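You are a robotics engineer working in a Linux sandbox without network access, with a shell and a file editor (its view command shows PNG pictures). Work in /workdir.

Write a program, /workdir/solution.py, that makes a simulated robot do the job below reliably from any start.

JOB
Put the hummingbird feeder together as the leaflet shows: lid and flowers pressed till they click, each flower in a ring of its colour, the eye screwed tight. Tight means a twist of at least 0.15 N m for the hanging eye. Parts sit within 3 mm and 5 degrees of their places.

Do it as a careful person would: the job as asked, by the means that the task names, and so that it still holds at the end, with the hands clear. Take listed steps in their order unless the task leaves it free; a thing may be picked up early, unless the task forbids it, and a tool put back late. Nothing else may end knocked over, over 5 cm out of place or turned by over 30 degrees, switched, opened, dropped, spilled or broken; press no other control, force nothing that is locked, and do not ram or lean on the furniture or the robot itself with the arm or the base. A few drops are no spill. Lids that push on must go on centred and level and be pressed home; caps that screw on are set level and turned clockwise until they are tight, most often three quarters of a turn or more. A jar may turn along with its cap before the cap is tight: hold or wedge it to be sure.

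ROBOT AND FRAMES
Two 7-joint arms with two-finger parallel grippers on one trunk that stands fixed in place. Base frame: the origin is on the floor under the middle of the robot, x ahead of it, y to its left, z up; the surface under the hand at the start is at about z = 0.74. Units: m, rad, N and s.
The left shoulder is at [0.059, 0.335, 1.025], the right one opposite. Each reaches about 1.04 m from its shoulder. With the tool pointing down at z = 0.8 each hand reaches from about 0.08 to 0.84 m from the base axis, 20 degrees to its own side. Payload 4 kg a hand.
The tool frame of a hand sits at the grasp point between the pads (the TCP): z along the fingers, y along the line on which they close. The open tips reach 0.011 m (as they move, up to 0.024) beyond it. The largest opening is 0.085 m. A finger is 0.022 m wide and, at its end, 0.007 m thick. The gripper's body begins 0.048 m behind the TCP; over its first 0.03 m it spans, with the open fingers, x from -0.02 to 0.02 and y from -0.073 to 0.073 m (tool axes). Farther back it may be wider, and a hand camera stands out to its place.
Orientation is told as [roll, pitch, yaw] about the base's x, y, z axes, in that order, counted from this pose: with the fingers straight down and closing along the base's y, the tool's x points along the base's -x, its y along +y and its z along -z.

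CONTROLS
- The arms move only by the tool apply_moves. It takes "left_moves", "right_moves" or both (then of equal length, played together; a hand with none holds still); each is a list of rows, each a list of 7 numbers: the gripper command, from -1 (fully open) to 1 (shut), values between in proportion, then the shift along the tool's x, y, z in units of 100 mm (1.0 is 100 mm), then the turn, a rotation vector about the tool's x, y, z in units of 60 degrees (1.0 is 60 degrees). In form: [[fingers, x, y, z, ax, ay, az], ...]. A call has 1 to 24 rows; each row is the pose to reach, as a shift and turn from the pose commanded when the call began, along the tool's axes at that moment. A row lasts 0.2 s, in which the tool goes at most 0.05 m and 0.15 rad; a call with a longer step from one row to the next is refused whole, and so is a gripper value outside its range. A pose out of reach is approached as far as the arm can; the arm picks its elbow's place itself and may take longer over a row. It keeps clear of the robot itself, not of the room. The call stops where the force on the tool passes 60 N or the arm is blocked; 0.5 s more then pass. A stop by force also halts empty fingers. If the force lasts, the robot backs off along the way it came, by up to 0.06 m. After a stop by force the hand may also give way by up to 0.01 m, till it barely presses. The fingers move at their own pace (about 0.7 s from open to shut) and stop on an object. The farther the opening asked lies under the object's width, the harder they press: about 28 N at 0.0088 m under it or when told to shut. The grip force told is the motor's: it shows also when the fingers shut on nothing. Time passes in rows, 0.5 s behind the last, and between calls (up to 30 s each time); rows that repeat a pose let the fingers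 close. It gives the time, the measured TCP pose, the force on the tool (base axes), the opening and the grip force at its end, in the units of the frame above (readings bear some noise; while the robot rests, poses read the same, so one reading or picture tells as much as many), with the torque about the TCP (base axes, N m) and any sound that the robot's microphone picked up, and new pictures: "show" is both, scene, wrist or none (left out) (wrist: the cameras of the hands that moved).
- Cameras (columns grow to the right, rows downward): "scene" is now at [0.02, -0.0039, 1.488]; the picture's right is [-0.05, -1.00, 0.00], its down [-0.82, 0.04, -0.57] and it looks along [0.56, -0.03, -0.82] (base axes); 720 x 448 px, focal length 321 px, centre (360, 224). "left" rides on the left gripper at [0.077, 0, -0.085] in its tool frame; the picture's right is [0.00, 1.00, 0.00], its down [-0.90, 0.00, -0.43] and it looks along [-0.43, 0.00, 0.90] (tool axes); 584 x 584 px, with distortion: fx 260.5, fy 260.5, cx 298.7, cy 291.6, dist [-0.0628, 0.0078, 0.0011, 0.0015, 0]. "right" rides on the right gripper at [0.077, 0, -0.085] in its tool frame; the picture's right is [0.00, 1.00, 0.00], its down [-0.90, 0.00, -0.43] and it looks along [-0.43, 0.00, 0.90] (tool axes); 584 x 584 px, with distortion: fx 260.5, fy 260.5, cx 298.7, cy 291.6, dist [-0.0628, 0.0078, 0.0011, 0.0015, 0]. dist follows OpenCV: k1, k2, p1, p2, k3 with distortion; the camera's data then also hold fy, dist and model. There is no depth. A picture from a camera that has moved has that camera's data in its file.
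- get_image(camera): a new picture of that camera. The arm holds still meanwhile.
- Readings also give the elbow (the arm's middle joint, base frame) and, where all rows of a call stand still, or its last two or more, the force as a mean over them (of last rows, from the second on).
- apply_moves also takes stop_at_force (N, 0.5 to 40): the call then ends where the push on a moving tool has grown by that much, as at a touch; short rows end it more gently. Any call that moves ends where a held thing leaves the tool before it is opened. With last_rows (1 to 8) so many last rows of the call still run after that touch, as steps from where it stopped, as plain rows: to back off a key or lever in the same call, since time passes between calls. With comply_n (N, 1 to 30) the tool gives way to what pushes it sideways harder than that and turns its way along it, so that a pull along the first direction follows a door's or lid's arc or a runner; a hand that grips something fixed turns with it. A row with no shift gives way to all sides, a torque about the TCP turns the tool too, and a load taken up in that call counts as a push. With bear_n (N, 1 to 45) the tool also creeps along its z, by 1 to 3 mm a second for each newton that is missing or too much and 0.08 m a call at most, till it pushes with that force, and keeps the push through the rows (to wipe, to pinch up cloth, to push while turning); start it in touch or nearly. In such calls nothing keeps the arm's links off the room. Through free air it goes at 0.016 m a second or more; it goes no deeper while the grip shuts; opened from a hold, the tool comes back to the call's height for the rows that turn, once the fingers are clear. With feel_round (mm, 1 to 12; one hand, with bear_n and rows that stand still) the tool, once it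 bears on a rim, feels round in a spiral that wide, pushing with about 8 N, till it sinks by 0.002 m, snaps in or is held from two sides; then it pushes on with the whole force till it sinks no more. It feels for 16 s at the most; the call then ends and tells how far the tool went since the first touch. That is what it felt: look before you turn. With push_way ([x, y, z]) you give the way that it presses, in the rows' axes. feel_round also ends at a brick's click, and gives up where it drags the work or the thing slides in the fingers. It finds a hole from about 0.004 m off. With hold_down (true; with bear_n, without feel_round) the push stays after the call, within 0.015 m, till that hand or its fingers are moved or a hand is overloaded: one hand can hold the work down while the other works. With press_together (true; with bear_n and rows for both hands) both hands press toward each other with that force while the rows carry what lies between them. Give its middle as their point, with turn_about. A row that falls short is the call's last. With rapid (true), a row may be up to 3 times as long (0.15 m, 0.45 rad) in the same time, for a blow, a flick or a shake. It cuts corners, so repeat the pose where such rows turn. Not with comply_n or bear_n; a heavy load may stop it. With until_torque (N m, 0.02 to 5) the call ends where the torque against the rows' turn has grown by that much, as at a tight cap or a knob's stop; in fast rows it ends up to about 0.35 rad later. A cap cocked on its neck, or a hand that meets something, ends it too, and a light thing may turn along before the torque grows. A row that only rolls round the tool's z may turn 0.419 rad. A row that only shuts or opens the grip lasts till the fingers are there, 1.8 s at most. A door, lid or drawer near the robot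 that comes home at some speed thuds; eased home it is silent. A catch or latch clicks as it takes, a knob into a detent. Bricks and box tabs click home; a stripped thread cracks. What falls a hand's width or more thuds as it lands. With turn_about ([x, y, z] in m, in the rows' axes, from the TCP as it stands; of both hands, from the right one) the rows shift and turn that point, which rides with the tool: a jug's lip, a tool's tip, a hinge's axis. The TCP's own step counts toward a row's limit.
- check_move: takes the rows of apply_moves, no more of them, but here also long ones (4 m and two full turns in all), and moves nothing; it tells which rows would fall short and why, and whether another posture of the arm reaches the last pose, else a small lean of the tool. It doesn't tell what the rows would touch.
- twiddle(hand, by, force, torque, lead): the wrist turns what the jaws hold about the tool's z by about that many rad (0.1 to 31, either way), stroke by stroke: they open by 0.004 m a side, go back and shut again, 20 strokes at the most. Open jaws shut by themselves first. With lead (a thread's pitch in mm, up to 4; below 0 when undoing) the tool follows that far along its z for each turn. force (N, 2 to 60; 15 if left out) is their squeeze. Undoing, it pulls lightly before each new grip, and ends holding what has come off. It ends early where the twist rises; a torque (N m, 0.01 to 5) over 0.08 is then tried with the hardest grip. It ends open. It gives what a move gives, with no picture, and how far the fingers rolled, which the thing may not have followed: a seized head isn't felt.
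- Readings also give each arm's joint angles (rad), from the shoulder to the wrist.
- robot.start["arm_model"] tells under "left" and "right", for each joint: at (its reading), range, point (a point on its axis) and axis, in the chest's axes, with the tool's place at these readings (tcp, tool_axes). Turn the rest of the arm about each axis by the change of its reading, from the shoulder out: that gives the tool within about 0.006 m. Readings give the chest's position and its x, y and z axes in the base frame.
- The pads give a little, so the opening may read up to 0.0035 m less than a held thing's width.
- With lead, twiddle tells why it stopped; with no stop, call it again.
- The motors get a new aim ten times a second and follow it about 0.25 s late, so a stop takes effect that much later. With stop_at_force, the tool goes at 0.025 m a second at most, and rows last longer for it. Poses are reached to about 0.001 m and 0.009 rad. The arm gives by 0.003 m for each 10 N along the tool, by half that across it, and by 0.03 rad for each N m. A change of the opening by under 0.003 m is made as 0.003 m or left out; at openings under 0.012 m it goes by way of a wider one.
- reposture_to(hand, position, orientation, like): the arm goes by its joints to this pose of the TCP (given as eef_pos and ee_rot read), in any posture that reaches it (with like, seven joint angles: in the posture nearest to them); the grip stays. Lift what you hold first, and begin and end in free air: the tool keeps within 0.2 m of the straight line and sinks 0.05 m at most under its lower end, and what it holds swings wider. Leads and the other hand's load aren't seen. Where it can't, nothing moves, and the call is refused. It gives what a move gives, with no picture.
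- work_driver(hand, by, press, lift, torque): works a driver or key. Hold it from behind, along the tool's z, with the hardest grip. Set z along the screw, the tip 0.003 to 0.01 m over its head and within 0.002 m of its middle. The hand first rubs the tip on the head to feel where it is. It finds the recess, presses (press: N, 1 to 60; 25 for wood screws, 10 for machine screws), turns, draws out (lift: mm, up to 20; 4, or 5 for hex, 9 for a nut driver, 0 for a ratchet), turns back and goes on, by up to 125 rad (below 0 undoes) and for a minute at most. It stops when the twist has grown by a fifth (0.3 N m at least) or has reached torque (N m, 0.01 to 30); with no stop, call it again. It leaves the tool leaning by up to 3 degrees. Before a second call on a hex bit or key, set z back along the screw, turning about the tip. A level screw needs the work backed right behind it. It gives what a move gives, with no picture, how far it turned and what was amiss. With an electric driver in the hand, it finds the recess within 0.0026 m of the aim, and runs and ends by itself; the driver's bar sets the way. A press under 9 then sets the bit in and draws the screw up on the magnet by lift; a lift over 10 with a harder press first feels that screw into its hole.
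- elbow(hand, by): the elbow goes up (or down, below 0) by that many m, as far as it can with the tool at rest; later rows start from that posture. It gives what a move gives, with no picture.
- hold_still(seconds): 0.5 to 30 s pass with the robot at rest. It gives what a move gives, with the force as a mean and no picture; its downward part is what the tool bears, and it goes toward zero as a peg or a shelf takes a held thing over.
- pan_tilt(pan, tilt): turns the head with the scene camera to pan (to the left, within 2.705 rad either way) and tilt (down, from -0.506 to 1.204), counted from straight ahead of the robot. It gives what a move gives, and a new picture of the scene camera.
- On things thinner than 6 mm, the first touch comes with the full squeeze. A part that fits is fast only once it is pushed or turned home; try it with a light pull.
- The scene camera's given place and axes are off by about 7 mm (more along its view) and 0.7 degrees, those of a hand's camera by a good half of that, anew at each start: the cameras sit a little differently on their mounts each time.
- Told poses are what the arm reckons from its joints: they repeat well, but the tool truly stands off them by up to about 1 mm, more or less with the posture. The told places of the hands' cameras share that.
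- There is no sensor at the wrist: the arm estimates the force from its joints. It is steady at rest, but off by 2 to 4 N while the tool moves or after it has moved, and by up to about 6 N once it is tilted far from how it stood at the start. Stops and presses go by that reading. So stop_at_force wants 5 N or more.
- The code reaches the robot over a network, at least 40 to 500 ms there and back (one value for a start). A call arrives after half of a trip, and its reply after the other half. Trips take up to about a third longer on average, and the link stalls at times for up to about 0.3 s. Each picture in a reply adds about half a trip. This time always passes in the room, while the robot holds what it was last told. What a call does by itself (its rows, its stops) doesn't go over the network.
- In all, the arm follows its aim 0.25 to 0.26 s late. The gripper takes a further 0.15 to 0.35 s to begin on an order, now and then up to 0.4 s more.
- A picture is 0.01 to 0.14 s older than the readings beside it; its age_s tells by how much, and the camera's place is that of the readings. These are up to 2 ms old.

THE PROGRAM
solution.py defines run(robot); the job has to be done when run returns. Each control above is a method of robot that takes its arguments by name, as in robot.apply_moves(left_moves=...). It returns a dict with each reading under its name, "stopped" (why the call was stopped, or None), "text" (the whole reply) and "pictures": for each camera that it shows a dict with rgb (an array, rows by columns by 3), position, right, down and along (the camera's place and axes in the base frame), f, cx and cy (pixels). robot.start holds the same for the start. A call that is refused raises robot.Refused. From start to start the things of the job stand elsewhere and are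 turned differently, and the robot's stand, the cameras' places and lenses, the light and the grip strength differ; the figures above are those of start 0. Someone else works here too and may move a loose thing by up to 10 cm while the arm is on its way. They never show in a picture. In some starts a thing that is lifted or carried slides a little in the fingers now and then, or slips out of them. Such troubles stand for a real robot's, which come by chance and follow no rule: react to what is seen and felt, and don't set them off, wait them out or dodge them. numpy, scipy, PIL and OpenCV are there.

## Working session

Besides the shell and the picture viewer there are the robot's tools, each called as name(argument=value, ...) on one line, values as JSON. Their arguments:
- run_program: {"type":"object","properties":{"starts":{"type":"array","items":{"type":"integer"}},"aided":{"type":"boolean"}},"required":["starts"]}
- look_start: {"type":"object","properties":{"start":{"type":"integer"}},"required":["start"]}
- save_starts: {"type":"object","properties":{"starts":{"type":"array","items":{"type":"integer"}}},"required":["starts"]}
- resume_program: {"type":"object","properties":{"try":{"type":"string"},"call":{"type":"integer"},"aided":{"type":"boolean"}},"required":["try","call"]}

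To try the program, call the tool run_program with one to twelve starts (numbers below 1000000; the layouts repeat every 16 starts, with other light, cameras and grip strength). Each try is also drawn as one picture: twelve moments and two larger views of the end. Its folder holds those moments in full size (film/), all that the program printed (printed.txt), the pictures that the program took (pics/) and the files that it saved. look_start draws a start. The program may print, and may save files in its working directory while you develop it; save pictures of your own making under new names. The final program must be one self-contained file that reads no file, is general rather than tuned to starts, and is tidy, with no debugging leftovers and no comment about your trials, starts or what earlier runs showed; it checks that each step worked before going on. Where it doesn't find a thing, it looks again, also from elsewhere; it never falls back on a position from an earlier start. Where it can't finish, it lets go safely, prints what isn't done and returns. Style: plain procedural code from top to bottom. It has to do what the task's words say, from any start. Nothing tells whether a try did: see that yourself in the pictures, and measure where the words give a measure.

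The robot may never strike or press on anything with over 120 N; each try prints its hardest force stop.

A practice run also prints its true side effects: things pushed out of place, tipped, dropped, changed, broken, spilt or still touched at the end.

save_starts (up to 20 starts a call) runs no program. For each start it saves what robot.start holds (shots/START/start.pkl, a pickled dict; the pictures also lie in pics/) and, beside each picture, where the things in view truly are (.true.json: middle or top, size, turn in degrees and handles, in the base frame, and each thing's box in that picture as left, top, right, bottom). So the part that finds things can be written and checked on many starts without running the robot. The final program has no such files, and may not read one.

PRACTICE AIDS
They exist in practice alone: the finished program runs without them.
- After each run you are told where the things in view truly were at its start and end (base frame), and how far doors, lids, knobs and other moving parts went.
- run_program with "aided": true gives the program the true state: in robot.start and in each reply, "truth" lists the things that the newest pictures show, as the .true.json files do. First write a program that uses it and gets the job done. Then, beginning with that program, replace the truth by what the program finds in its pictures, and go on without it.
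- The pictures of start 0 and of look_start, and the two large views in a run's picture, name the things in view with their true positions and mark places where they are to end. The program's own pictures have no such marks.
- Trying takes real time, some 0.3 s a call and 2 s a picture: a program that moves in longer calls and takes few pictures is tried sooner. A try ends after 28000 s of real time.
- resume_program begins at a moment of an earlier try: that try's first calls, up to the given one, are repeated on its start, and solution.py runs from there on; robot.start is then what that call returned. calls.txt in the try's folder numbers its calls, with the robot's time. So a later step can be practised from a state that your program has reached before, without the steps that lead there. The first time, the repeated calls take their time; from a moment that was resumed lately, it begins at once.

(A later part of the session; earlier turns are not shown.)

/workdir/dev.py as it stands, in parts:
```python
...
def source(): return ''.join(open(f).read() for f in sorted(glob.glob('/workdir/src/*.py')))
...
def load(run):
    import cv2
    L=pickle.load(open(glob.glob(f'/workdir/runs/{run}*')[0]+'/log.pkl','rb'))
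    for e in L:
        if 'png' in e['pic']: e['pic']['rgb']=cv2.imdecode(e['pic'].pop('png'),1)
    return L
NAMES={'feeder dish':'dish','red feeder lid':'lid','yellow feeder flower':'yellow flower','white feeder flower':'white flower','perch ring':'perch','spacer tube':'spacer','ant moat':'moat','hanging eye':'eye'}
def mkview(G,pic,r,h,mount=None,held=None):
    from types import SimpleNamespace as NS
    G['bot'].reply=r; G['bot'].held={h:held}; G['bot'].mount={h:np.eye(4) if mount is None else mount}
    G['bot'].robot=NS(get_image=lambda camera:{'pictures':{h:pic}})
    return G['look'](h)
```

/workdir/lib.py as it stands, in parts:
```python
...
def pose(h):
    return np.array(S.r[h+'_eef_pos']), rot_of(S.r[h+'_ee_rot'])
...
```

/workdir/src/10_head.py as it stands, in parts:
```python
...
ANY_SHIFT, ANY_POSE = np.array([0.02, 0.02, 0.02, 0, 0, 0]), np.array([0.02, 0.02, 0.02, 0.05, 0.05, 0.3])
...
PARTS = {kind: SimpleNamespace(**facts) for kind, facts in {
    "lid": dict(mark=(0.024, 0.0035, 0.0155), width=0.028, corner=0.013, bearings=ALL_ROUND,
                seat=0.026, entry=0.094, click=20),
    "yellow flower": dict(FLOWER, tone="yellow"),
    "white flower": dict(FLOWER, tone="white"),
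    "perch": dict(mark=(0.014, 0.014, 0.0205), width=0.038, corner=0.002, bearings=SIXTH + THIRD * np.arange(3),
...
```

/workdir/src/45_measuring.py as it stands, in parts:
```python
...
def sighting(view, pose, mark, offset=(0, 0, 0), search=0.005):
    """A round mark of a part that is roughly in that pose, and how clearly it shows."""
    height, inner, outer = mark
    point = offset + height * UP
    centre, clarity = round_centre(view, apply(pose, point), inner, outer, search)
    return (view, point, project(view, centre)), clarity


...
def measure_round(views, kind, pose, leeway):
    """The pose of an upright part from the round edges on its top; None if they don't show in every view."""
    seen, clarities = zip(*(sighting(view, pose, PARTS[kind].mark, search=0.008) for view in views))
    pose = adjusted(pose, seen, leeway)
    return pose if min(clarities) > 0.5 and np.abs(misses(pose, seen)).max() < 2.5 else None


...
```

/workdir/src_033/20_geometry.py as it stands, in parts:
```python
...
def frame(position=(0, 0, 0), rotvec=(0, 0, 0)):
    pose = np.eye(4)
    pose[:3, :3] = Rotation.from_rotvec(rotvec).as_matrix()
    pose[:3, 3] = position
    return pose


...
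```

run_program(starts=[200,201,202,203,204,205,206,207,208,209,210,211])

```text
start 200: the program ran to its end; ended at 1393 s after 715 calls; force stops 0; side effects: none; picture: runs/034_start200/film.png
truly, at the start (base frame, m): feeder dish middle [0.529, -0.051, 0.8], turned -92.0 degrees; perch ring middle [0.525, -0.3, 0.746], turned -97.0 degrees; spacer tube middle [0.721, -0.264, 0.757], turned 94.0 degrees; ant moat middle [0.704, -0.375, 0.752], turned 118.0 degrees; red feeder lid middle [0.434, 0.133, 0.752], turned 167.0 degrees; yellow feeder flower middle [0.731, 0.312, 0.752], turned -4.0 degrees; white feeder flower middle [0.688, -0.038, 0.752], turned -165.0 degrees; yellow feeder flower middle [0.815, 0.213, 0.752], turned 110.0 degrees; white feeder flower middle [0.767, -0.136, 0.752], turned 163.0 degrees; yellow feeder flower middle [0.686, 0.051, 0.752], turned 60.0 degrees; white feeder flower middle [0.61, 0.224, 0.752], turned -26.0 degrees; hanging eye middle [0.699, -0.16, 0.749], turned -105.0 degrees; lamp crown middle [0.5, -0.525, 0.776], turned -90.0 degrees; thumb nut middle [0.6, -0.5, 0.747], turned -90.0 degrees; flower rack middle [0.71, 0.17, 0.748], turned -90.0 degrees; thumb nut middle [0.6, -0.57, 0.747], turned -90.0 degrees
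truly, at the end (base frame, m): perch ring middle [0.55, 0.012, 0.782], turned -176.0 degrees; ant moat middle [0.55, 0.014, 0.837], turned 152.0 degrees; red feeder lid middle [0.55, 0.014, 0.778], turned -56.0 degrees; yellow feeder flower middle [0.578, -0.028, 0.777], turned -71.0 degrees; white feeder flower middle [0.528, -0.031, 0.777], turned -117.0 degrees; yellow feeder flower middle [0.572, 0.058, 0.777], turned 2.0 degrees; white feeder flower middle [0.6, 0.017, 0.777], turned -87.0 degrees; yellow feeder flower middle [0.5, 0.01, 0.777], turned 63.0 degrees; white feeder flower middle [0.522, 0.055, 0.777], turned -82.0 degrees; hanging eye middle [0.55, 0.014, 0.872], turned 123.0 degrees; lamp crown middle [0.5, -0.525, 0.776], turned -90.0 degrees
The lid is in place.
The yellow flower is in place.
The yellow flower is in place.
The yellow flower is in place.
The white flower is in place.
The white flower is in place.
The white flower is in place.
The perch is in place.
The spacer is in place.
The moat is in place.
Trouble: the eye is no longer between the fingers.
The eye is in place.
The feeder is complete.

start 201: the program ran to its end; ended at 1489 s after 699 calls; force stops 0; side effects: none; picture: runs/034_start201/film.png
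truly, at the start (base frame, m): feeder dish middle [0.591, -0.061, 0.8], turned 12.0 degrees; perch ring middle [0.505, -0.298, 0.746], turned -61.0 degrees; spacer tube middle [0.671, -0.202, 0.757], turned -151.0 degrees; ant moat middle [0.766, -0.001, 0.752], turned 168.0 degrees; red feeder lid middle [0.417, 0.259, 0.752], turned -92.0 degrees; yellow feeder flower middle [0.465, -0.063, 0.752], turned -86.0 degrees; white feeder flower middle [0.591, 0.147, 0.752], turned 13.0 degrees; yellow feeder flower middle [0.782, -0.156, 0.752], turned 6.0 degrees; white feeder flower middle [0.631, 0.328, 0.752], turned 46.0 degrees; yellow feeder flower middle [0.526, 0.118, 0.752], turned -162.0 degrees; white feeder flower middle [0.759, 0.302, 0.752], turned -84.0 degrees; hanging eye middle [0.762, -0.322, 0.749], turned 106.0 degrees; flower rack middle [0.71, 0.17, 0.748], turned -90.0 degrees
truly, at the end (base frame, m): feeder dish middle [0.6, -0.059, 0.8], turned 10.0 degrees; perch ring middle [0.601, -0.059, 0.782], turned 73.0 degrees; ant moat middle [0.601, -0.059, 0.837], turned 155.0 degrees; red feeder lid middle [0.6, -0.059, 0.778], turned -167.0 degrees; yellow feeder flower middle [0.552, -0.07, 0.777], turned -58.0 degrees; white feeder flower middle [0.566, -0.023, 0.777], turned -35.0 degrees; yellow feeder flower middle [0.634, -0.096, 0.777], turned 123.0 degrees; white feeder flower middle [0.585, -0.107, 0.777], turned 62.0 degrees; yellow feeder flower middle [0.615, -0.012, 0.777], turned 76.0 degrees; white feeder flower middle [0.649, -0.048, 0.777], turned -136.0 degrees; hanging eye middle [0.6, -0.059, 0.872], turned 168.0 degrees; lamp crown middle [0.5, -0.525, 0.776], turned -90.0 degrees
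The lid is in place.
The yellow flower is in place.
The yellow flower is in place.
The yellow flower is in place.
The white flower is in place.
The white flower is in place.
Trouble: the white flower slipped out of the left hand.
The white flower is in place.
The perch is in place.
The spacer is in place.
The moat is in place.
The eye is in place.
The feeder is complete.

start 202: the program ran to its end; ended at 1157 s after 609 calls; force stops 0; side effects: none; picture: runs/034_start202/film.png
truly, at the start (base frame, m): feeder dish middle [0.488, -0.07, 0.8], turned 111.0 degrees; perch ring middle [0.558, -0.321, 0.746], turned -93.0 degrees; spacer tube middle [0.724, -0.014, 0.757], turned 152.0 degrees; ant moat middle [0.752, -0.22, 0.752], turned 50.0 degrees; red feeder lid middle [0.495, 0.254, 0.752], turned -42.0 degrees; yellow feeder flower middle [0.599, 0.074, 0.752], turned -148.0 degrees; white feeder flower middle [0.7, 0.334, 0.752], turned -91.0 degrees; yellow feeder flower middle [0.7, -0.078, 0.752], turned 164.0 degrees; white feeder flower middle [0.676, 0.0, 0.752], turned -2.0 degrees; yellow feeder flower middle [0.71, 0.063, 0.752], turned 104.0 degrees; white feeder flower middle [0.723, -0.145, 0.752], turned -108.0 degrees; hanging eye middle [0.726, -0.319, 0.749], turned 139.0 degrees; thumb nut middle [0.6, -0.5, 0.747], turned -90.0 degrees; lamp crown middle [0.5, -0.525, 0.776], turned -90.0 degrees
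truly, at the end (base frame, m): feeder dish middle [0.501, -0.069, 0.8], turned 103.0 degrees; perch ring middle [0.501, -0.069, 0.782], turned -84.0 degrees; ant moat middle [0.502, -0.069, 0.837], turned 31.0 degrees; red feeder lid middle [0.501, -0.069, 0.778], turned 36.0 degrees; yellow feeder flower middle [0.455, -0.049, 0.777], turned -156.0 degrees; white feeder flower middle [0.547, -0.089, 0.777], turned -116.0 degrees; yellow feeder flower middle [0.507, -0.119, 0.777], turned -90.0 degrees; white feeder flower middle [0.496, -0.019, 0.777], turned -113.0 degrees; yellow feeder flower middle [0.541, -0.039, 0.777], turned -40.0 degrees; white feeder flower middle [0.461, -0.099, 0.777], turned -57.0 degrees; hanging eye middle [0.501, -0.069, 0.873], turned -176.0 degrees; lamp crown middle [0.5, -0.525, 0.776], turned -90.0 degrees
The lid is in place.
The yellow flower is in place.
The yellow flower is in place.
The yellow flower is in place.
The white flower is in place.
The white flower is in place.
The white flower is in place.
The perch is in place.
The spacer is in place.
The moat is in place.
The eye is in place.
The feeder is complete.

start 203: the program ran to its end; ended at 1230 s after 627 calls; force stops 0; side effects: none; picture: runs/034_start203/film.png
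truly, at the start (base frame, m): feeder dish middle [0.438, -0.022, 0.8], turned -72.0 degrees; perch ring middle [0.489, -0.25, 0.746], turned 99.0 degrees; spacer tube middle [0.613, -0.049, 0.757], turned 5.0 degrees; ant moat middle [0.747, -0.043, 0.752], turned 101.0 degrees; red feeder lid middle [0.506, 0.19, 0.752], turned 179.0 degrees; yellow feeder flower middle [0.678, 0.372, 0.752], turned 70.0 degrees; white feeder flower middle [0.575, 0.346, 0.752], turned -176.0 degrees; yellow feeder flower middle [0.617, 0.0, 0.752], turned -55.0 degrees; white feeder flower middle [0.802, 0.232, 0.752], turned -22.0 degrees; yellow feeder flower middle [0.687, 0.058, 0.752], turned 65.0 degrees; white feeder flower middle [0.677, -0.001, 0.752], turned 152.0 degrees; hanging eye middle [0.764, -0.218, 0.749], turned 105.0 degrees; flower rack middle [0.71, 0.17, 0.748], turned -90.0 degrees
truly, at the end (base frame, m): feeder dish middle [0.439, -0.022, 0.8], turned -73.0 degrees; perch ring middle [0.438, -0.021, 0.782], turned -76.0 degrees; spacer tube middle [0.439, -0.022, 0.807], turned 125.0 degrees; ant moat middle [0.439, -0.021, 0.837], turned -139.0 degrees; red feeder lid middle [0.439, -0.022, 0.778], turned 164.0 degrees; yellow feeder flower middle [0.451, -0.071, 0.777], turned -3.0 degrees; white feeder flower middle [0.426, 0.026, 0.777], turned 33.0 degrees; yellow feeder flower middle [0.391, -0.008, 0.777], turned -176.0 degrees; white feeder flower middle [0.487, -0.036, 0.777], turned 157.0 degrees; yellow feeder flower middle [0.475, 0.013, 0.777], turned 20.0 degrees; white feeder flower middle [0.403, -0.057, 0.777], turned -118.0 degrees; hanging eye middle [0.439, -0.022, 0.873], turned 121.0 degrees; lamp crown middle [0.5, -0.525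, 0.776], turned -90.0 degrees
The lid is in place.
The yellow flower is in place.
The yellow flower is in place.
The yellow flower is in place.
The white flower is in place.
The white flower is in place.
The white flower is in place.
The perch is in place.
The spacer is in place.
The moat is in place.
The eye is in place.
The feeder is complete.

start 204: the program ran to its end; ended at 1750 s after 712 calls; force stops 0; side effects: none; picture: runs/034_start204/film.png
truly, at the start (base frame, m): feeder dish middle [0.53, 0.009, 0.8], turned 153.0 degrees; perch ring middle [0.44, -0.233, 0.746], turned -169.0 degrees; spacer tube middle [0.642, -0.228, 0.757], turned -126.0 degrees; ant moat middle [0.74, -0.328, 0.752], turned 0.0 degrees; red feeder lid middle [0.536, 0.263, 0.752], turned -147.0 degrees; yellow feeder flower middle [0.769, -0.08, 0.752], turned -89.0 degrees; white feeder flower middle [0.546, 0.421, 0.752], turned -9.0 degrees; yellow feeder flower middle [0.757, 0.368, 0.752], turned -161.0 degrees; white feeder flower middle [0.684, -0.002, 0.752], turned 169.0 degrees; yellow feeder flower middle [0.716, -0.064, 0.752], turned 99.0 degrees; white feeder flower middle [0.782, 0.003, 0.752], turned -120.0 degrees; hanging eye middle [0.657, -0.32, 0.749], turned 107.0 degrees; flower rack middle [0.71, 0.22, 0.748], turned -90.0 degrees; lamp crown middle [0.5, -0.475, 0.776], turned -90.0 degrees; thumb nut middle [0.6, -0.45, 0.747], turned -90.0 degrees; thumb nut middle [0.6, -0.52, 0.747], turned -90.0 degrees
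truly, at the end (base frame, m): feeder dish middle [0.544, 0.008, 0.8], turned 138.0 degrees; perch ring middle [0.544, 0.006, 0.782], turned -60.0 degrees; ant moat middle [0.544, 0.007, 0.837], turned 0.0 degrees; red feeder lid middle [0.544, 0.008, 0.778], turned -60.0 degrees; yellow feeder flower middle [0.569, 0.051, 0.777], turned -180.0 degrees; white feeder flower middle [0.594, 0.007, 0.777], turned 171.0 degrees; yellow feeder flower middle [0.568, -0.036, 0.777], turned -147.0 degrees; white feeder flower middle [0.518, -0.036, 0.777], turned -92.0 degrees; yellow feeder flower middle [0.494, 0.008, 0.777], turned -79.0 degrees; white feeder flower middle [0.519, 0.051, 0.777], turned -165.0 degrees; hanging eye middle [0.544, 0.008, 0.872], turned 86.0 degrees; lamp crown middle [0.5, -0.475, 0.776], turned -90.0 degrees
The lid is in place.
Trouble: the right hand didn't get the yellow flower.
The yellow flower is in place.
The yellow flower is in place.
The yellow flower is in place.
The white flower is in place.
The white flower is in place.
The white flower is in place.
The perch is in place.
The spacer is in place.
The moat is in place.
The eye is in place.
The feeder is complete.

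start 205: the program ran to its end; ended at 1590 s after 747 calls; force stops 0; side effects: none; picture: runs/034_start205/film.png
truly, at the start (base frame, m): feeder dish middle [0.451, -0.046, 0.8], turned -91.0 degrees; perch ring middle [0.444, -0.285, 0.746], turned 75.0 degrees; spacer tube middle [0.663, 0.064, 0.757], turned 21.0 degrees; ant moat middle [0.669, -0.059, 0.752], turned 28.0 degrees; red feeder lid middle [0.539, 0.276, 0.752], turned -5.0 degrees; yellow feeder flower middle [0.736, 0.3, 0.752], turned -164.0 degrees; white feeder flower middle [0.757, 0.056, 0.752], turned 85.0 degrees; yellow feeder flower middle [0.601, 0.122, 0.752], turned 151.0 degrees; white feeder flower middle [0.572, -0.06, 0.752], turned -33.0 degrees; yellow feeder flower middle [0.608, 0.027, 0.752], turned -33.0 degrees; white feeder flower middle [0.787, 0.147, 0.752], turned 17.0 degrees; hanging eye middle [0.702, -0.284, 0.749], turned -90.0 degrees; thumb nut middle [0.6, -0.5, 0.747], turned -90.0 degrees; lamp crown middle [0.5, -0.525, 0.776], turned -90.0 degrees; flower rack middle [0.71, 0.17, 0.748], turned -90.0 degrees
truly, at the end (base frame, m): feeder dish middle [0.461, -0.042, 0.8], turned -95.0 degrees; perch ring middle [0.461, -0.043, 0.782], turned -48.0 degrees; ant moat middle [0.461, -0.042, 0.837], turned 10.0 degrees; red feeder lid middle [0.461, -0.042, 0.778], turned -48.0 degrees; yellow feeder flower middle [0.494, -0.079, 0.777], turned 147.0 degrees; white feeder flower middle [0.445, -0.09, 0.777], turned 169.0 degrees; yellow feeder flower middle [0.412, -0.052, 0.777], turned 148.0 degrees; white feeder flower middle [0.427, -0.005, 0.777], turned -50.0 degrees; yellow feeder flower middle [0.476, 0.005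, 0.777], turned -156.0 degrees; white feeder flower middle [0.51, -0.032, 0.777], turned -141.0 degrees; hanging eye middle [0.461, -0.042, 0.873], turned -62.0 degrees; lamp crown middle [0.5, -0.525, 0.776], turned -90.0 degrees
The lid is in place.
The yellow flower is in place.
The yellow flower is in place.
The yellow flower is in place.
The white flower is in place.
The white flower is in place.
The white flower is in place.
Trouble: too few of the lid's ports are in view.
Trouble: the lid isn't in view.
Trouble: the lid isn't in view.
Trouble: too few of the lid's ports are in view.
Trouble: the feeder can't be measured.
The perch is in place.
Trouble: the spacer is no longer where it was.
The spacer is in place.
The moat is in place.
The eye is in place.
The feeder is complete.

start 206: the program ran to its end; ended at 1883 s after 914 calls; force stops 0; side effects: none; picture: runs/034_start206/film.png
truly, at the start (base frame, m): feeder dish middle [0.5, -0.058, 0.8], turned 172.0 degrees; perch ring middle [0.413, -0.276, 0.746], turned 92.0 degrees; spacer tube middle [0.796, -0.014, 0.757], turned -31.0 degrees; ant moat middle [0.62, -0.24, 0.752], turned -38.0 degrees; red feeder lid middle [0.466, 0.252, 0.752], turned -92.0 degrees; yellow feeder flower middle [0.65, 0.376, 0.752], turned 89.0 degrees; white feeder flower middle [0.708, 0.301, 0.752], turned -33.0 degrees; yellow feeder flower middle [0.58, 0.332, 0.752], turned -179.0 degrees; white feeder flower middle [0.587, 0.057, 0.752], turned 56.0 degrees; yellow feeder flower middle [0.692, -0.056, 0.752], turned 178.0 degrees; white feeder flower middle [0.69, 0.036, 0.752], turned -67.0 degrees; hanging eye middle [0.636, -0.06, 0.749], turned -178.0 degrees; thumb nut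 middle [0.6, -0.5, 0.747], turned -90.0 degrees; lamp crown middle [0.5, -0.525, 0.776], turned -90.0 degrees; flower rack middle [0.71, 0.17, 0.748], turned -90.0 degrees
truly, at the end (base frame, m): feeder dish middle [0.508, -0.056, 0.8], turned 167.0 degrees; perch ring middle [0.509, -0.056, 0.782], turned -4.0 degrees; ant moat middle [0.508, -0.055, 0.837], turned -41.0 degrees; red feeder lid middle [0.508, -0.056, 0.778], turned -4.0 degrees; yellow feeder flower middle [0.558, -0.059, 0.777], turned 86.0 degrees; white feeder flower middle [0.458, -0.052, 0.777], turned -68.0 degrees; yellow feeder flower middle [0.481, -0.097, 0.777], turned -124.0 degrees; white feeder flower middle [0.536, -0.014, 0.777], turned -71.0 degrees; yellow feeder flower middle [0.486, -0.011, 0.777], turned 85.0 degrees; white feeder flower middle [0.53, -0.1, 0.777], turned 43.0 degrees; hanging eye middle [0.508, -0.056, 0.873], turned -50.0 degrees; lamp crown middle [0.5, -0.525, 0.776], turned -90.0 degrees
The lid is in place.
The yellow flower is in place.
The yellow flower is in place.
The yellow flower is in place.
The white flower is in place.
Trouble: the right hand didn't get the white flower.
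The white flower is in place.
The white flower is in place.
Trouble: the left hand met something beside the perch.
Trouble: the right hand met something beside the perch.
Trouble: the left hand met something beside the perch.
Trouble: the left hand met something beside the perch.
The perch is in place.
The spacer is in place.
The moat is in place.
The eye is in place.
The feeder is complete.

start 207: the program ran to its end; ended at 1554 s after 694 calls; force stops 0; side effects: none; picture: runs/034_start207/film.png
truly, at the start (base frame, m): feeder dish middle [0.431, 0.113, 0.8], turned -175.0 degrees; perch ring middle [0.513, -0.174, 0.746], turned 138.0 degrees; spacer tube middle [0.674, 0.087, 0.757], turned -165.0 degrees; ant moat middle [0.733, -0.069, 0.752], turned 84.0 degrees; red feeder lid middle [0.51, 0.353, 0.752], turned -171.0 degrees; yellow feeder flower middle [0.625, 0.21, 0.752], turned 136.0 degrees; white feeder flower middle [0.748, 0.079, 0.752], turned 63.0 degrees; yellow feeder flower middle [0.574, 0.089, 0.752], turned 61.0 degrees; white feeder flower middle [0.728, 0.131, 0.752], turned 72.0 degrees; yellow feeder flower middle [0.595, 0.023, 0.752], turned -1.0 degrees; white feeder flower middle [0.801, -0.037, 0.752], turned -81.0 degrees; hanging eye middle [0.699, -0.146, 0.749], turned -71.0 degrees; lamp crown middle [0.5, -0.425, 0.776], turned -90.0 degrees; thumb nut middle [0.6, -0.4, 0.747], turned -90.0 degrees; flower rack middle [0.71, 0.27, 0.748], turned -90.0 degrees; thumb nut middle [0.6, -0.47, 0.747], turned -90.0 degrees
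truly, at the end (base frame, m): feeder dish middle [0.44, 0.12, 0.8], turned 173.0 degrees; perch ring middle [0.439, 0.12, 0.782], turned -12.0 degrees; ant moat middle [0.44, 0.12, 0.837], turned 43.0 degrees; red feeder lid middle [0.44, 0.12, 0.778], turned -12.0 degrees; yellow feeder flower middle [0.424, 0.168, 0.777], turned 65.0 degrees; white feeder flower middle [0.456, 0.073, 0.777], turned 159.0 degrees; yellow feeder flower middle [0.407, 0.083, 0.777], turned 79.0 degrees; white feeder flower middle [0.473, 0.158, 0.777], turned -59.0 degrees; yellow feeder flower middle [0.489, 0.11, 0.777], turned -178.0 degrees; white feeder flower middle [0.391, 0.13, 0.777], turned -97.0 degrees; hanging eye middle [0.44, 0.12, 0.872], turned 103.0 degrees; lamp crown middle [0.5, -0.425, 0.776], turned -90.0 degrees; lamp tank middle [0.55, -0.62, 0.831], turned -90.0 degrees
The lid is in place.
The yellow flower is in place.
The yellow flower is in place.
The yellow flower is in place.
The white flower is in place.
The white flower is in place.
Trouble: the right hand didn't get the white flower.
The white flower is in place.
The perch is in place.
The spacer is in place.
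The moat is in place.
The eye is in place.
The feeder is complete.

start 208: the program ran to its end; ended at 1415 s after 624 calls; force stops 0; side effects: none; picture: runs/034_start208/film.png
truly, at the start (base frame, m): feeder dish middle [0.507, 0.003, 0.8], turned -112.0 degrees; perch ring middle [0.556, -0.292, 0.746], turned -13.0 degrees; spacer tube middle [0.72, 0.039, 0.757], turned -150.0 degrees; ant moat middle [0.758, -0.244, 0.752], turned 132.0 degrees; red feeder lid middle [0.423, 0.205, 0.752], turned -12.0 degrees; yellow feeder flower middle [0.707, -0.045, 0.752], turned -5.0 degrees; white feeder flower middle [0.62, 0.186, 0.752], turned -42.0 degrees; yellow feeder flower middle [0.652, -0.054, 0.752], turned 109.0 degrees; white feeder flower middle [0.57, 0.258, 0.752], turned 76.0 degrees; yellow feeder flower middle [0.659, 0.313, 0.752], turned 57.0 degrees; white feeder flower middle [0.742, -0.16, 0.752], turned -108.0 degrees; hanging eye middle [0.501, -0.127, 0.749], turned -176.0 degrees; flower rack middle [0.71, 0.17, 0.748], turned -90.0 degrees
truly, at the end (base frame, m): feeder dish middle [0.514, 0.003, 0.8], turned -112.0 degrees; perch ring middle [0.515, 0.003, 0.782], turned 0.0 degrees; ant moat middle [0.515, 0.003, 0.837], turned 132.0 degrees; red feeder lid middle [0.514, 0.003, 0.778], turned 120.0 degrees; yellow feeder flower middle [0.489, 0.046, 0.777], turned -65.0 degrees; white feeder flower middle [0.464, 0.003, 0.777], turned -42.0 degrees; yellow feeder flower middle [0.489, -0.04, 0.777], turned -177.0 degrees; white feeder flower middle [0.539, 0.046, 0.777], turned -74.0 degrees; yellow feeder flower middle [0.564, 0.003, 0.777], turned 57.0 degrees; white feeder flower middle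 [0.539, -0.04, 0.777], turned 11.0 degrees; hanging eye middle [0.514, 0.003, 0.873], turned 129.0 degrees; lamp crown middle [0.5, -0.525, 0.776], turned -90.0 degrees
The lid is in place.
The yellow flower is in place.
The yellow flower is in place.
The yellow flower is in place.
The white flower is in place.
The white flower is in place.
The white flower is in place.
The perch is in place.
The spacer is in place.
The moat is in place.
The eye is in place.
The feeder is complete.

start 209: the program ran to its end; ended at 1222 s after 634 calls; force stops 0; side effects: none; picture: runs/034_start209/film.png
truly, at the start (base frame, m): feeder dish middle [0.469, -0.045, 0.8], turned 148.0 degrees; perch ring middle [0.463, -0.292, 0.746], turned -156.0 degrees; spacer tube middle [0.705, -0.129, 0.757], turned -175.0 degrees; ant moat middle [0.683, -0.255, 0.752], turned 84.0 degrees; red feeder lid middle [0.466, 0.231, 0.752], turned 65.0 degrees; yellow feeder flower middle [0.636, -0.021, 0.752], turned -10.0 degrees; white feeder flower middle [0.677, 0.347, 0.752], turned -173.0 degrees; yellow feeder flower middle [0.653, -0.183, 0.752], turned -21.0 degrees; white feeder flower middle [0.616, 0.266, 0.752], turned -153.0 degrees; yellow feeder flower middle [0.563, 0.096, 0.752], turned -36.0 degrees; white feeder flower middle [0.684, 0.024, 0.752], turned 155.0 degrees; hanging eye middle [0.68, -0.079, 0.749], turned 69.0 degrees; flower rack middle [0.71, 0.17, 0.748], turned -90.0 degrees
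truly, at the end (base frame, m): feeder dish middle [0.476, -0.042, 0.8], turned 143.0 degrees; perch ring middle [0.475, -0.043, 0.782], turned 55.0 degrees; spacer tube middle [0.476, -0.042, 0.807], turned 120.0 degrees; ant moat middle [0.476, -0.042, 0.837], turned 75.0 degrees; red feeder lid middle [0.476, -0.042, 0.778], turned 175.0 degrees; yellow feeder flower middle [0.497, -0.087, 0.777], turned 110.0 degrees; white feeder flower middle [0.447, -0.083, 0.777], turned -151.0 degrees; yellow feeder flower middle [0.505, -0.001, 0.777], turned -87.0 degrees; white feeder flower middle [0.526, -0.047, 0.777], turned -157.0 degrees; yellow feeder flower middle [0.426, -0.037, 0.777], turned -57.0 degrees; white feeder flower middle [0.455, 0.003, 0.777], turned 90.0 degrees; hanging eye middle [0.476, -0.042, 0.873], turned 3.0 degrees; lamp crown middle [0.5, -0.525, 0.776], turned -90.0 degrees
The lid is in place.
The yellow flower is in place.
The yellow flower is in place.
The yellow flower is in place.
The white flower is in place.
The white flower is in place.
The white flower is in place.
The perch is in place.
The spacer is in place.
The moat is in place.
The eye is in place.
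The feeder is complete.

start 210: the program ran to its end; ended at 1190 s after 624 calls; force stops 0; side effects: none; picture: runs/034_start210/film.png
truly, at the start (base frame, m): feeder dish middle [0.488, -0.02, 0.8], turned -107.0 degrees; perch ring middle [0.367, -0.265, 0.746], turned 99.0 degrees; spacer tube middle [0.642, -0.112, 0.757], turned -8.0 degrees; ant moat middle [0.641, -0.214, 0.752], turned -129.0 degrees; red feeder lid middle [0.546, 0.243, 0.752], turned -26.0 degrees; yellow feeder flower middle [0.684, 0.299, 0.752], turned 151.0 degrees; white feeder flower middle [0.588, 0.103, 0.752], turned -91.0 degrees; yellow feeder flower middle [0.733, 0.063, 0.752], turned -79.0 degrees; white feeder flower middle [0.702, 0.383, 0.752], turned 63.0 degrees; yellow feeder flower middle [0.61, 0.0, 0.752], turned 71.0 degrees; white feeder flower middle [0.67, 0.056, 0.752], turned 147.0 degrees; hanging eye middle [0.76, -0.274, 0.749], turned 128.0 degrees; lamp crown middle [0.5, -0.525, 0.776], turned -90.0 degrees; thumb nut middle [0.6, -0.5, 0.747], turned -90.0 degrees; flower rack middle [0.71, 0.17, 0.748], turned -90.0 degrees
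truly, at the end (base frame, m): feeder dish middle [0.498, -0.022, 0.8], turned -113.0 degrees; perch ring middle [0.498, -0.023, 0.782], turned 69.0 degrees; ant moat middle [0.498, -0.022, 0.837], turned -120.0 degrees; red feeder lid middle [0.498, -0.022, 0.778], turned 69.0 degrees; yellow feeder flower middle [0.529, -0.061, 0.777], turned 100.0 degrees; white feeder flower middle [0.466, 0.017, 0.777], turned -142.0 degrees; yellow feeder flower middle [0.515, 0.025, 0.777], turned 155.0 degrees; white feeder flower middle [0.547, -0.014, 0.777], turned -107.0 degrees; yellow feeder flower middle [0.448, -0.03, 0.777], turned 81.0 degrees; white feeder flower middle [0.48, -0.069, 0.777], turned -126.0 degrees; hanging eye middle [0.498, -0.022, 0.873], turned 132.0 degrees; lamp crown middle [0.5, -0.525, 0.776], turned -90.0 degrees
The lid is in place.
The yellow flower is in place.
The yellow flower is in place.
The yellow flower is in place.
The white flower is in place.
The white flower is in place.
The white flower is in place.
The perch is in place.
The spacer is in place.
The moat is in place.
The eye is in place.
The feeder is complete.

start 211: the program ran to its end; ended at 1316 s after 664 calls; force stops 0; side effects: none; picture: runs/034_start211/film.png
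truly, at the start (base frame, m): feeder dish middle [0.508, 0.119, 0.8], turned -80.0 degrees; perch ring middle [0.463, -0.171, 0.746], turned 65.0 degrees; spacer tube middle [0.68, 0.153, 0.757], turned 29.0 degrees; ant moat middle [0.671, -0.199, 0.752], turned 154.0 degrees; red feeder lid middle [0.408, 0.312, 0.752], turned -16.0 degrees; yellow feeder flower middle [0.682, 0.008, 0.752], turned -43.0 degrees; white feeder flower middle [0.796, 0.271, 0.752], turned -105.0 degrees; yellow feeder flower middle [0.627, 0.281, 0.752], turned -79.0 degrees; white feeder flower middle [0.707, 0.105, 0.752], turned -168.0 degrees; yellow feeder flower middle [0.627, 0.137, 0.752], turned 81.0 degrees; white feeder flower middle [0.636, 0.088, 0.752], turned -150.0 degrees; hanging eye middle [0.73, -0.283, 0.749], turned 154.0 degrees; lamp crown middle [0.5, -0.425, 0.776], turned -90.0 degrees; thumb nut middle [0.6, -0.4, 0.747], turned -90.0 degrees; flower rack middle [0.71, 0.27, 0.748], turned -90.0 degrees; thumb nut middle [0.6, -0.47, 0.747], turned -90.0 degrees
truly, at the end (base frame, m): feeder dish middle [0.51, 0.119, 0.8], turned -79.0 degrees; perch ring middle [0.463, -0.171, 0.746], turned 65.0 degrees; spacer tube middle [0.68, 0.153, 0.757], turned 29.0 degrees; ant moat middle [0.671, -0.199, 0.752], turned 154.0 degrees; red feeder lid middle [0.51, 0.119, 0.778], turned -44.0 degrees; yellow feeder flower middle [0.546, 0.084, 0.777], turned -28.0 degrees; white feeder flower middle [0.559, 0.132, 0.777], turned 110.0 degrees; yellow feeder flower middle [0.523, 0.167, 0.777], turned 147.0 degrees; white feeder flower middle [0.475, 0.154, 0.777], turned -153.0 degrees; yellow feeder flower middle [0.462, 0.105, 0.777], turned -140.0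 degrees; white feeder flower middle [0.498, 0.07, 0.777], turned -43.0 degrees; hanging eye middle [0.73, -0.283, 0.749], turned 154.0 degrees; lamp crown middle [0.5, -0.425, 0.776], turned -90.0 degrees; lamp tank middle [0.55, -0.62, 0.831], turned -90.0 degrees
The lid is in place.
The yellow flower is in place.
The yellow flower is in place.
The yellow flower is in place.
The white flower is in place.
The white flower is in place.
The white flower is in place.
Trouble: the left hand met something beside the perch.
Trouble: the right hand met something beside the perch.
Trouble: the left hand met something beside the perch.
Trouble: the left hand met something beside the perch.
Trouble: the left hand met something beside the perch.
Trouble: the left hand met something beside the perch.
Not done: perch, spacer, moat, eye.
```

```bash
cd /workdir && cp solution.py sol_034.py && ls runs/034_start211 runs/034_start211/pics | head -20; tail -30 runs/034_start211/calls.txt | cut -c1-250; cat runs/034_start211/pics/$(ls runs/034_start211/pics | grep json | tail -1)
```

```text
runs/034_start211:
calls.txt
film
film.png
pics
printed.txt
solution.py

runs/034_start211/pics:
000_left.json
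000_left.png
000_right.json
000_right.png
000_scene.json
000_scene.png
007_right.json
007_right.png
011_right.json
011_right.png
018_left.json
635 1261.0 s reposture_to
636 1262.1 s apply_moves
637 1262.2 s get_image
638 1263.8 s apply_moves
639 1263.8 s get_image
640 1265.4 s apply_moves
641 1271.0 s reposture_to
642 1272.0 s apply_moves
643 1278.0 s reposture_to
644 1279.2 s apply_moves
645 1279.2 s get_image
646 1280.8 s apply_moves
647 1280.9 s get_image
648 1282.5 s apply_moves
649 1287.7 s reposture_to
650 1288.6 s apply_moves
651 1295.3 s reposture_to
652 1296.4 s apply_moves
653 1298.0 s apply_moves
654 1299.3 s apply_moves
655 1299.4 s get_image
656 1300.4 s apply_moves
657 1301.4 s apply_moves
658 1302.3 s apply_moves
659 1304.7 s apply_moves
660 1305.8 s apply_moves
661 1307.4 s apply_moves
662 1308.6 s apply_moves
663 1315.2 s reposture_to
664 1316.1 s apply_moves
{"position": [0.4631, -0.1681, 0.9298], "right": [-0.9964, -0.0848, -0.0038], "down": [-0.0814, 0.9676, -0.239], "along": [0.0239, -0.2378, -0.9711], "f": 260.5, "cx": 298.7, "cy": 291.6, "fy": 260.5, "dist": [-0.0628, 0.0078, 0.0011, 0.0015, 0], "model": "radial", "age_s": 0.11}
```

```bash
cd /workdir && cat > t_perchz.py <<'E'
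import sys,glob,os
exec(open('dev.py').read()); exec(source())
G=globals()
for run_ in sorted(glob.glob('runs/03[23]_*')):
    L=pickle.load(open(run_+'/log.pkl','rb'))
    for i,e in enumerate(L):
        if not (e['tag'].startswith(('examine','confirm')) and L[i-1]['tag']==e['tag'] and L[i-1]['n']==e['n']-2 and ('perch' in e['tag'] or 'moat' in e['tag'])): continue
        kind=e['tag'].split()[1]
        vs=[]
        for x in (e,L[i-1]):
            if 'png' in x['pic']: x['pic']['rgb']=cv2.imdecode(x['pic']['png'],1)
            vs.append(mkview(G,x['pic'],x['r'],x['h'],x.get('mount')))
        T=[t for t in e['truth'] or [] if NAMES.get(t['name'])==kind]
        if not T: continue
        c=np.array(T[0]['centre']); 
        if norm((c-vs[0].pose[:3,3])[:2])>0.03: continue
        foot=c-[0,0,0.006 if kind=='perch' else 0.012]
        p=measure_round(vs,kind,frame(foot+[.001,-.001,0]),ANY_SHIFT)
        print(run_[5:],i,e['tag'],None if p is None else ((p[:3,3]-foot)*1000).round(1),[round(float(sighting(v,frame(foot),PARTS[kind].mark,search=0.008)[1]),2) for v in vs])
E
python t_perchz.py; python - <<'E'
import cv2,numpy as np,glob
a=[cv2.imread(f) for f in sorted(glob.glob('/workdir/runs/034_start211/pics/*.png'))[-3:]]
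cv2.imwrite('/workdir/pics/a.png',np.hstack([x[::-1,::-1] for x in a]))
E
```

```text
032_start1 69 examine perch [ 0.2 -0.   0.8] [0.93, 0.95]
032_start1 71 examine perch [0.3 0.2 0.2] [0.93, 0.96]
032_start1 73 examine perch [0.2 0.1 0.1] [0.93, 0.96]
032_start1 99 examine perch [0.1 0.1 0.4] [0.94, 0.95]
032_start1 101 examine perch [0.  0.  0.1] [0.94, 0.96]
032_start1 103 examine perch [ 0.1 -0.   0.5] [0.93, 0.95]
032_start1 129 examine perch [0.2 0.2 0.3] [0.92, 0.95]
032_start1 131 examine perch [0.1 0.1 0.5] [0.94, 0.96]
032_start1 133 examine perch [0.2 0.  0.7] [0.94, 0.96]
032_start2 84 examine perch [ 0.2 -0.5  1.5] [0.94, 0.95]
032_start2 97 examine perch [-0.1  0.1  2.2] [0.94, 0.95]
032_start2 101 confirm perch [ 0.  -0.1  1.1] [0.9, 0.83]
032_start2 109 confirm perch [-0.4 -1.3  0.9] [0.89, 0.79]
032_start2 111 confirm perch [ 0.2 -0.1  1.8] [0.88, 0.82]
032_start2 115 confirm perch [-0.6  0.5  1.9] [0.82, 0.81]
032_start2 123 examine moat [ 0.4 -0.4  3.1] [0.96, 0.97]
032_start2 127 confirm moat [ 0.3 -0.2  2.2] [0.96, 0.97]
032_start5 78 examine perch [-0.2 -0.7  0.7] [0.93, 0.95]
032_start5 80 examine perch [-0.3 -0.6  0.2] [0.94, 0.95]
032_start5 84 confirm perch [-0.7  1.1  1.3] [0.85, 0.78]
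032_start5 92 examine moat [ 0.1 -0.5  0.1] [0.92, 0.94]
032_start5 96 confirm moat [-0.4  0.5  1. ] [0.95, 0.96]
032_start6 67 examine perch [-0.5 -0.3  1.1] [0.96, 0.97]
032_start6 71 confirm perch [0.7 0.2 0.1] [0.83, 0.78]
032_start6 115 examine moat [-0.1 -0.2  3. ] [0.97, 0.98]
032_start6 119 confirm moat [0.8 0.4 0.5] [0.92, 0.96]
033_start0 73 examine perch [-0.1  0.1  1. ] [0.96, 0.96]
033_start0 77 confirm perch [-2.2  0.1  1.7] [0.85, 0.73]
033_start0 89 examine moat [ 0.1 -0.6  1. ] [0.96, 0.96]
033_start0 93 confirm moat [-2.   0.1  1.5] [0.94, 0.95]
033_start10 75 examine perch [-0.6 -0.1 -0.4] [0.96, 0.96]
033_start10 79 confirm perch [-0.9  0.3 -0.4] [0.83, 0.79]
033_start10 91 examine moat [-0.4 -0.9 -0.3] [0.95, 0.96]
033_start10 95 confirm moat [ 0.5  0.  -0.5] [0.96, 0.97]
033_start11 71 examine perch [-0.5 -0.6 -0.2] [0.92, 0.93]
033_start11 82 examine perch [-0.  -0.6  1.1] [0.93, 0.94]
033_start11 86 confirm perch [ 0.8 -1.1  0.9] [0.85, 0.77]
033_start11 94 examine moat [-0.1 -0.7  1.2] [0.88, 0.93]
033_start11 98 confirm moat [ 0.5 -1.1  1. ] [0.92, 0.95]
033_start12 78 examine perch [ 0.8 -0.3 -1. ] [0.93, 0.96]
033_start12 82 confirm perch [-2.3  0.4  1.6] [0.79, 0.75]
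033_start12 92 examine moat [ 1.6 -0.4  1.3] [0.94, 0.96]
033_start12 96 confirm moat [-1.1  0.   1.3] [0.94, 0.98]
033_start13 67 examine perch [-0.6 -0.1  0.1] [0.91, 0.94]
033_start13 79 examine perch [ 1.6 -1.5 -0.1] [0.94, 0.97]
033_start13 83 confirm perch [-0.8 -0.5  0.7] [0.82, 0.73]
033_start14 93 examine perch [-0.9 -0.1  2. ] [0.95, 0.94]
033_start14 97 confirm perch [-1.6 -0.2  2.3] [0.86, 0.81]
033_start15 97 examine perch [ 0.5 -0.1  0.2] [0.95, 0.94]
033_start15 101 confirm perch [0.3 0.5 1.1] [0.86, 0.8]
033_start15 109 confirm perch [0.3 0.5 1. ] [0.83, 0.8]
033_start15 113 confirm perch [1.  0.8 1.3] [0.87, 0.81]
033_start15 121 examine moat [-0.  -0.7  1.1] [0.96, 0.97]
033_start15 125 confirm moat [0.6 1.  0.5] [0.97, 0.97]
033_start3 77 examine perch [-0.   0.8 -0.7] [0.96, 0.9]
033_start3 81 confirm perch [-1.7  0.5 -5.5] [0.76, 0.63]
033_start3 89 confirm perch [-2.3  1.3 -5.9] [0.77, 0.65]
033_start3 91 confirm perch [-1.7  0.5 -6.1] [0.79, 0.64]
033_start3 100 confirm perch [-2.4  1.3 -5.7] [0.77, 0.64]
033_start3 102 confirm perch [-1.5  0.4 -5.8] [0.78, 0.61]
033_start4 67 examine perch [ 0.5 -0.4  0.9] [0.92, 0.94]
033_start4 71 confirm perch [ 0.4  0.2 -0. ] [0.86, 0.8]
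033_start4 81 examine moat [-0.  -0.2  0.8] [0.9, 0.94]
033_start4 85 confirm moat [-0.1 -0.7  1.6] [0.93, 0.96]
033_start7 73 examine perch [-0.1  1.3 -0.1] [0.92, 0.9]
033_start7 77 confirm perch [-1.7  1.5  0.3] [0.86, 0.8]
033_start7 87 examine moat [-0.8 -0.1  1.3] [0.94, 0.97]
033_start7 91 confirm moat [-1.2  1.7  0.5] [0.94, 0.97]
033_start8 78 examine perch [ -0.3   0.1 -13.1] [0.93, 0.7]
033_start8 82 confirm perch [-1.1 -0.1  0.2] [0.89, 0.82]
033_start8 90 examine moat [-1.2 -0.   0.3] [0.94, 0.93]
033_start8 94 confirm moat [-0.1  0.6  0.1] [0.95, 0.95]
033_start9 95 examine perch [0.7 0.  1.2] [0.95, 0.95]
033_start9 99 confirm perch [-0.8  0.3  2. ] [0.88, 0.79]
033_start9 107 examine moat [-1.9  0.2  2.1] [0.96, 0.98]
033_start9 111 confirm moat [ 0.3 -0.4  1.5] [0.96, 0.97]
```

View /workdir/pics/a.png

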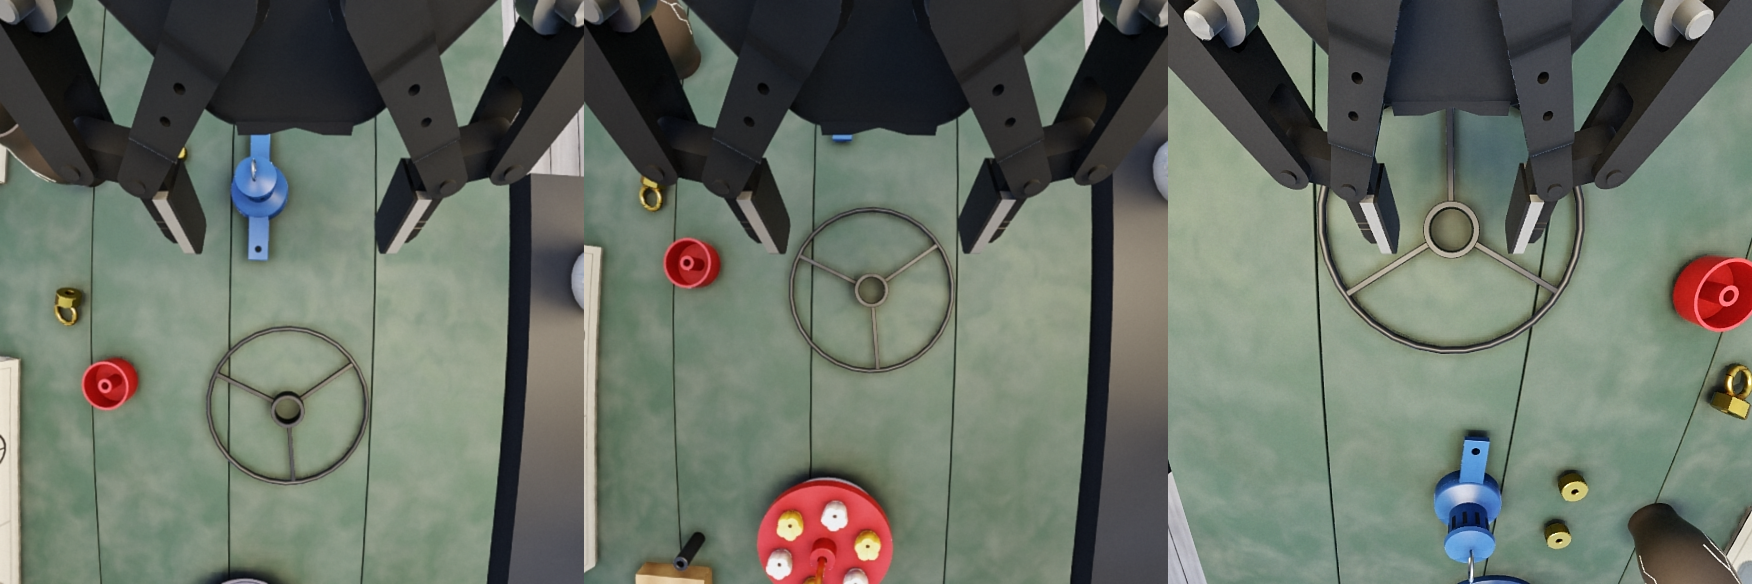

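```bash
cd /workdir && for s in 204 206 207 200; do echo $s; ls runs/034_start$s/pics | grep png | sed 's/.png//;s/_left/l/;s/_right/r/' | tr '\n' ' '; echo; done
```

```text
204
000l 000r 000_scene 007r 011r 018l 022l 026l 030l 034l 039l 044l 048l 053l 058l 062l 067l 072l 074l 079l 081l 088l 098l 116l 118l 125r 130r 135r 138r 142r 147r 150r 155r 160r 162r 169r 182r 185r 191l 194l 198l 201l 205l 207l 214r 216r 222r 249l 267l 269l 276r 279r 291l 300l 316l 318l 322l 325l 331l 339l 355l 357l 362l 364l 372r 381r 398l 400l 404l 406l 415r 425r 442l 444l 448l 450l 456l 467l 482l 484l 492r 494r 500r 511r 525l 527l 535r 537r 543r 553r 569l 571l 578r 580r 586r 597r 614l 616l 624r 626r 632r 655l 768l 770l 
206
000l 000r 000_scene 007r 011r 018l 021l 026l 030l 034l 039l 044l 048l 053l 058l 062l 067l 072l 074l 079l 081l 088l 103l 119l 121l 128r 133r 137r 141r 145r 150r 153r 158r 162r 164r 171r 182r 199r 201r 208l 210l 216l 227l 245r 247r 254l 257l 263l 273l 290r 292r 300l 302l 308l 318l 336r 338r 345l 347l 356r 368r 372r 377l 380l 383l 386l 392r 394r 400l 402l 409l 436r 451r 453r 461l 463l 469l 479l 496r 498r 502r 504r 513l 525r 528r 535l 538l 541l 544l 549r 551r 555r 557r 564r 575r 578r 583l 586l 590l 593l 598r 600r 604r 606r 614l 627r 630r 636l 639l 642l 645l 651r 653r 657r 659r 667l 680r 683r 689l 692l 695l 698l 703r 705r 709r 711r 718r 726r 739r 741r 747l 749l 758r 766r 779r 781r 785r 787r 794r 804r 818r 820r 834r 836r 843r 868l 973r 975r 
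207
000l 000r 000_scene 007r 011r 018l 022l 026l 030l 034l 039l 044l 048l 053l 058l 062l 067l 072l 074l 079l 081l 088l 100l 118l 120l 127r 132r 136r 140r 144r 149r 152r 156r 164l 166l 173l 181l 197l 199l 203l 205l 212l 223l 239l 241l 246l 248l 254l 265l 281l 283l 287l 290l 296l 306l 321l 324l 328l 330l 339r 347r 362l 364l 372r 374r 380r 391r 394r 399l 402l 405l 409l 412l 414l 420r 422r 429r 453l 468l 470l 478r 480r 488l 497l 510l 512l 518r 520r 527l 529l 535l 543l 557l 559l 565r 567r 573r 582r 597l 599l 606r 608r 615r 639l 748l 750l 
200
000l 000r 000_scene 007r 011r 018l 021l 025l 029l 033l 038l 043l 047l 052l 057l 061l 065l 071l 073l 078l 080l 085l 087l 094l 106l 123l 125l 132r 137r 141r 145r 149r 154r 157r 161r 168l 170l 177l 186l 202l 204l 208l 211l 217l 228l 244l 247l 251l 253l 259l 268l 284l 286l 293r 295r 301r 310r 325l 327l 331l 333l 339l 350l 366l 368l 375r 377r 384r 394r 411l 413l 421r 423r 429r 439r 454l 456l 464r 466r 470r 472r 478r 489r 502l 504l 512r 514r 520r 530r 543l 545l 552r 554r 560r 586l 705r 708r 714l 717l 720l 723l 726l 728l 737r 767l 770l 
```

```bash
cd /workdir && cat > pic.py <<'E'
import sys,cv2,numpy as np,glob
ims=[]
for a in sys.argv[1:]:
    r,ns=a.split(':')
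    for n in ns.split(','):
        f=glob.glob(f'/workdir/runs/{r}/pics/{int(n):03d}_*.png')[0]
        im=cv2.imread(f)[::-1,::-1].copy(); cv2.putText(im,f"{r} {f.split('/')[-1]}",(5,575),0,0.7,(255,255,0),2); ims.append(im)
n=4 if len(ims)>9 else 3 if len(ims)>4 else 2
while len(ims)%n: ims.append(ims[0]*0)
o=np.vstack([np.hstack(ims[i:i+n]) for i in range(0,len(ims),n)])
if n>=3: o=cv2.resize(o,None,fx=2.7/n,fy=2.7/n,interpolation=cv2.INTER_AREA)
cv2.imwrite('/workdir/pics/a.png',o)
E
python pic.py 034_start204:162,169,216 034_start206:347,356,394 034_start207:374,380,422
```

```text
(no output)
```

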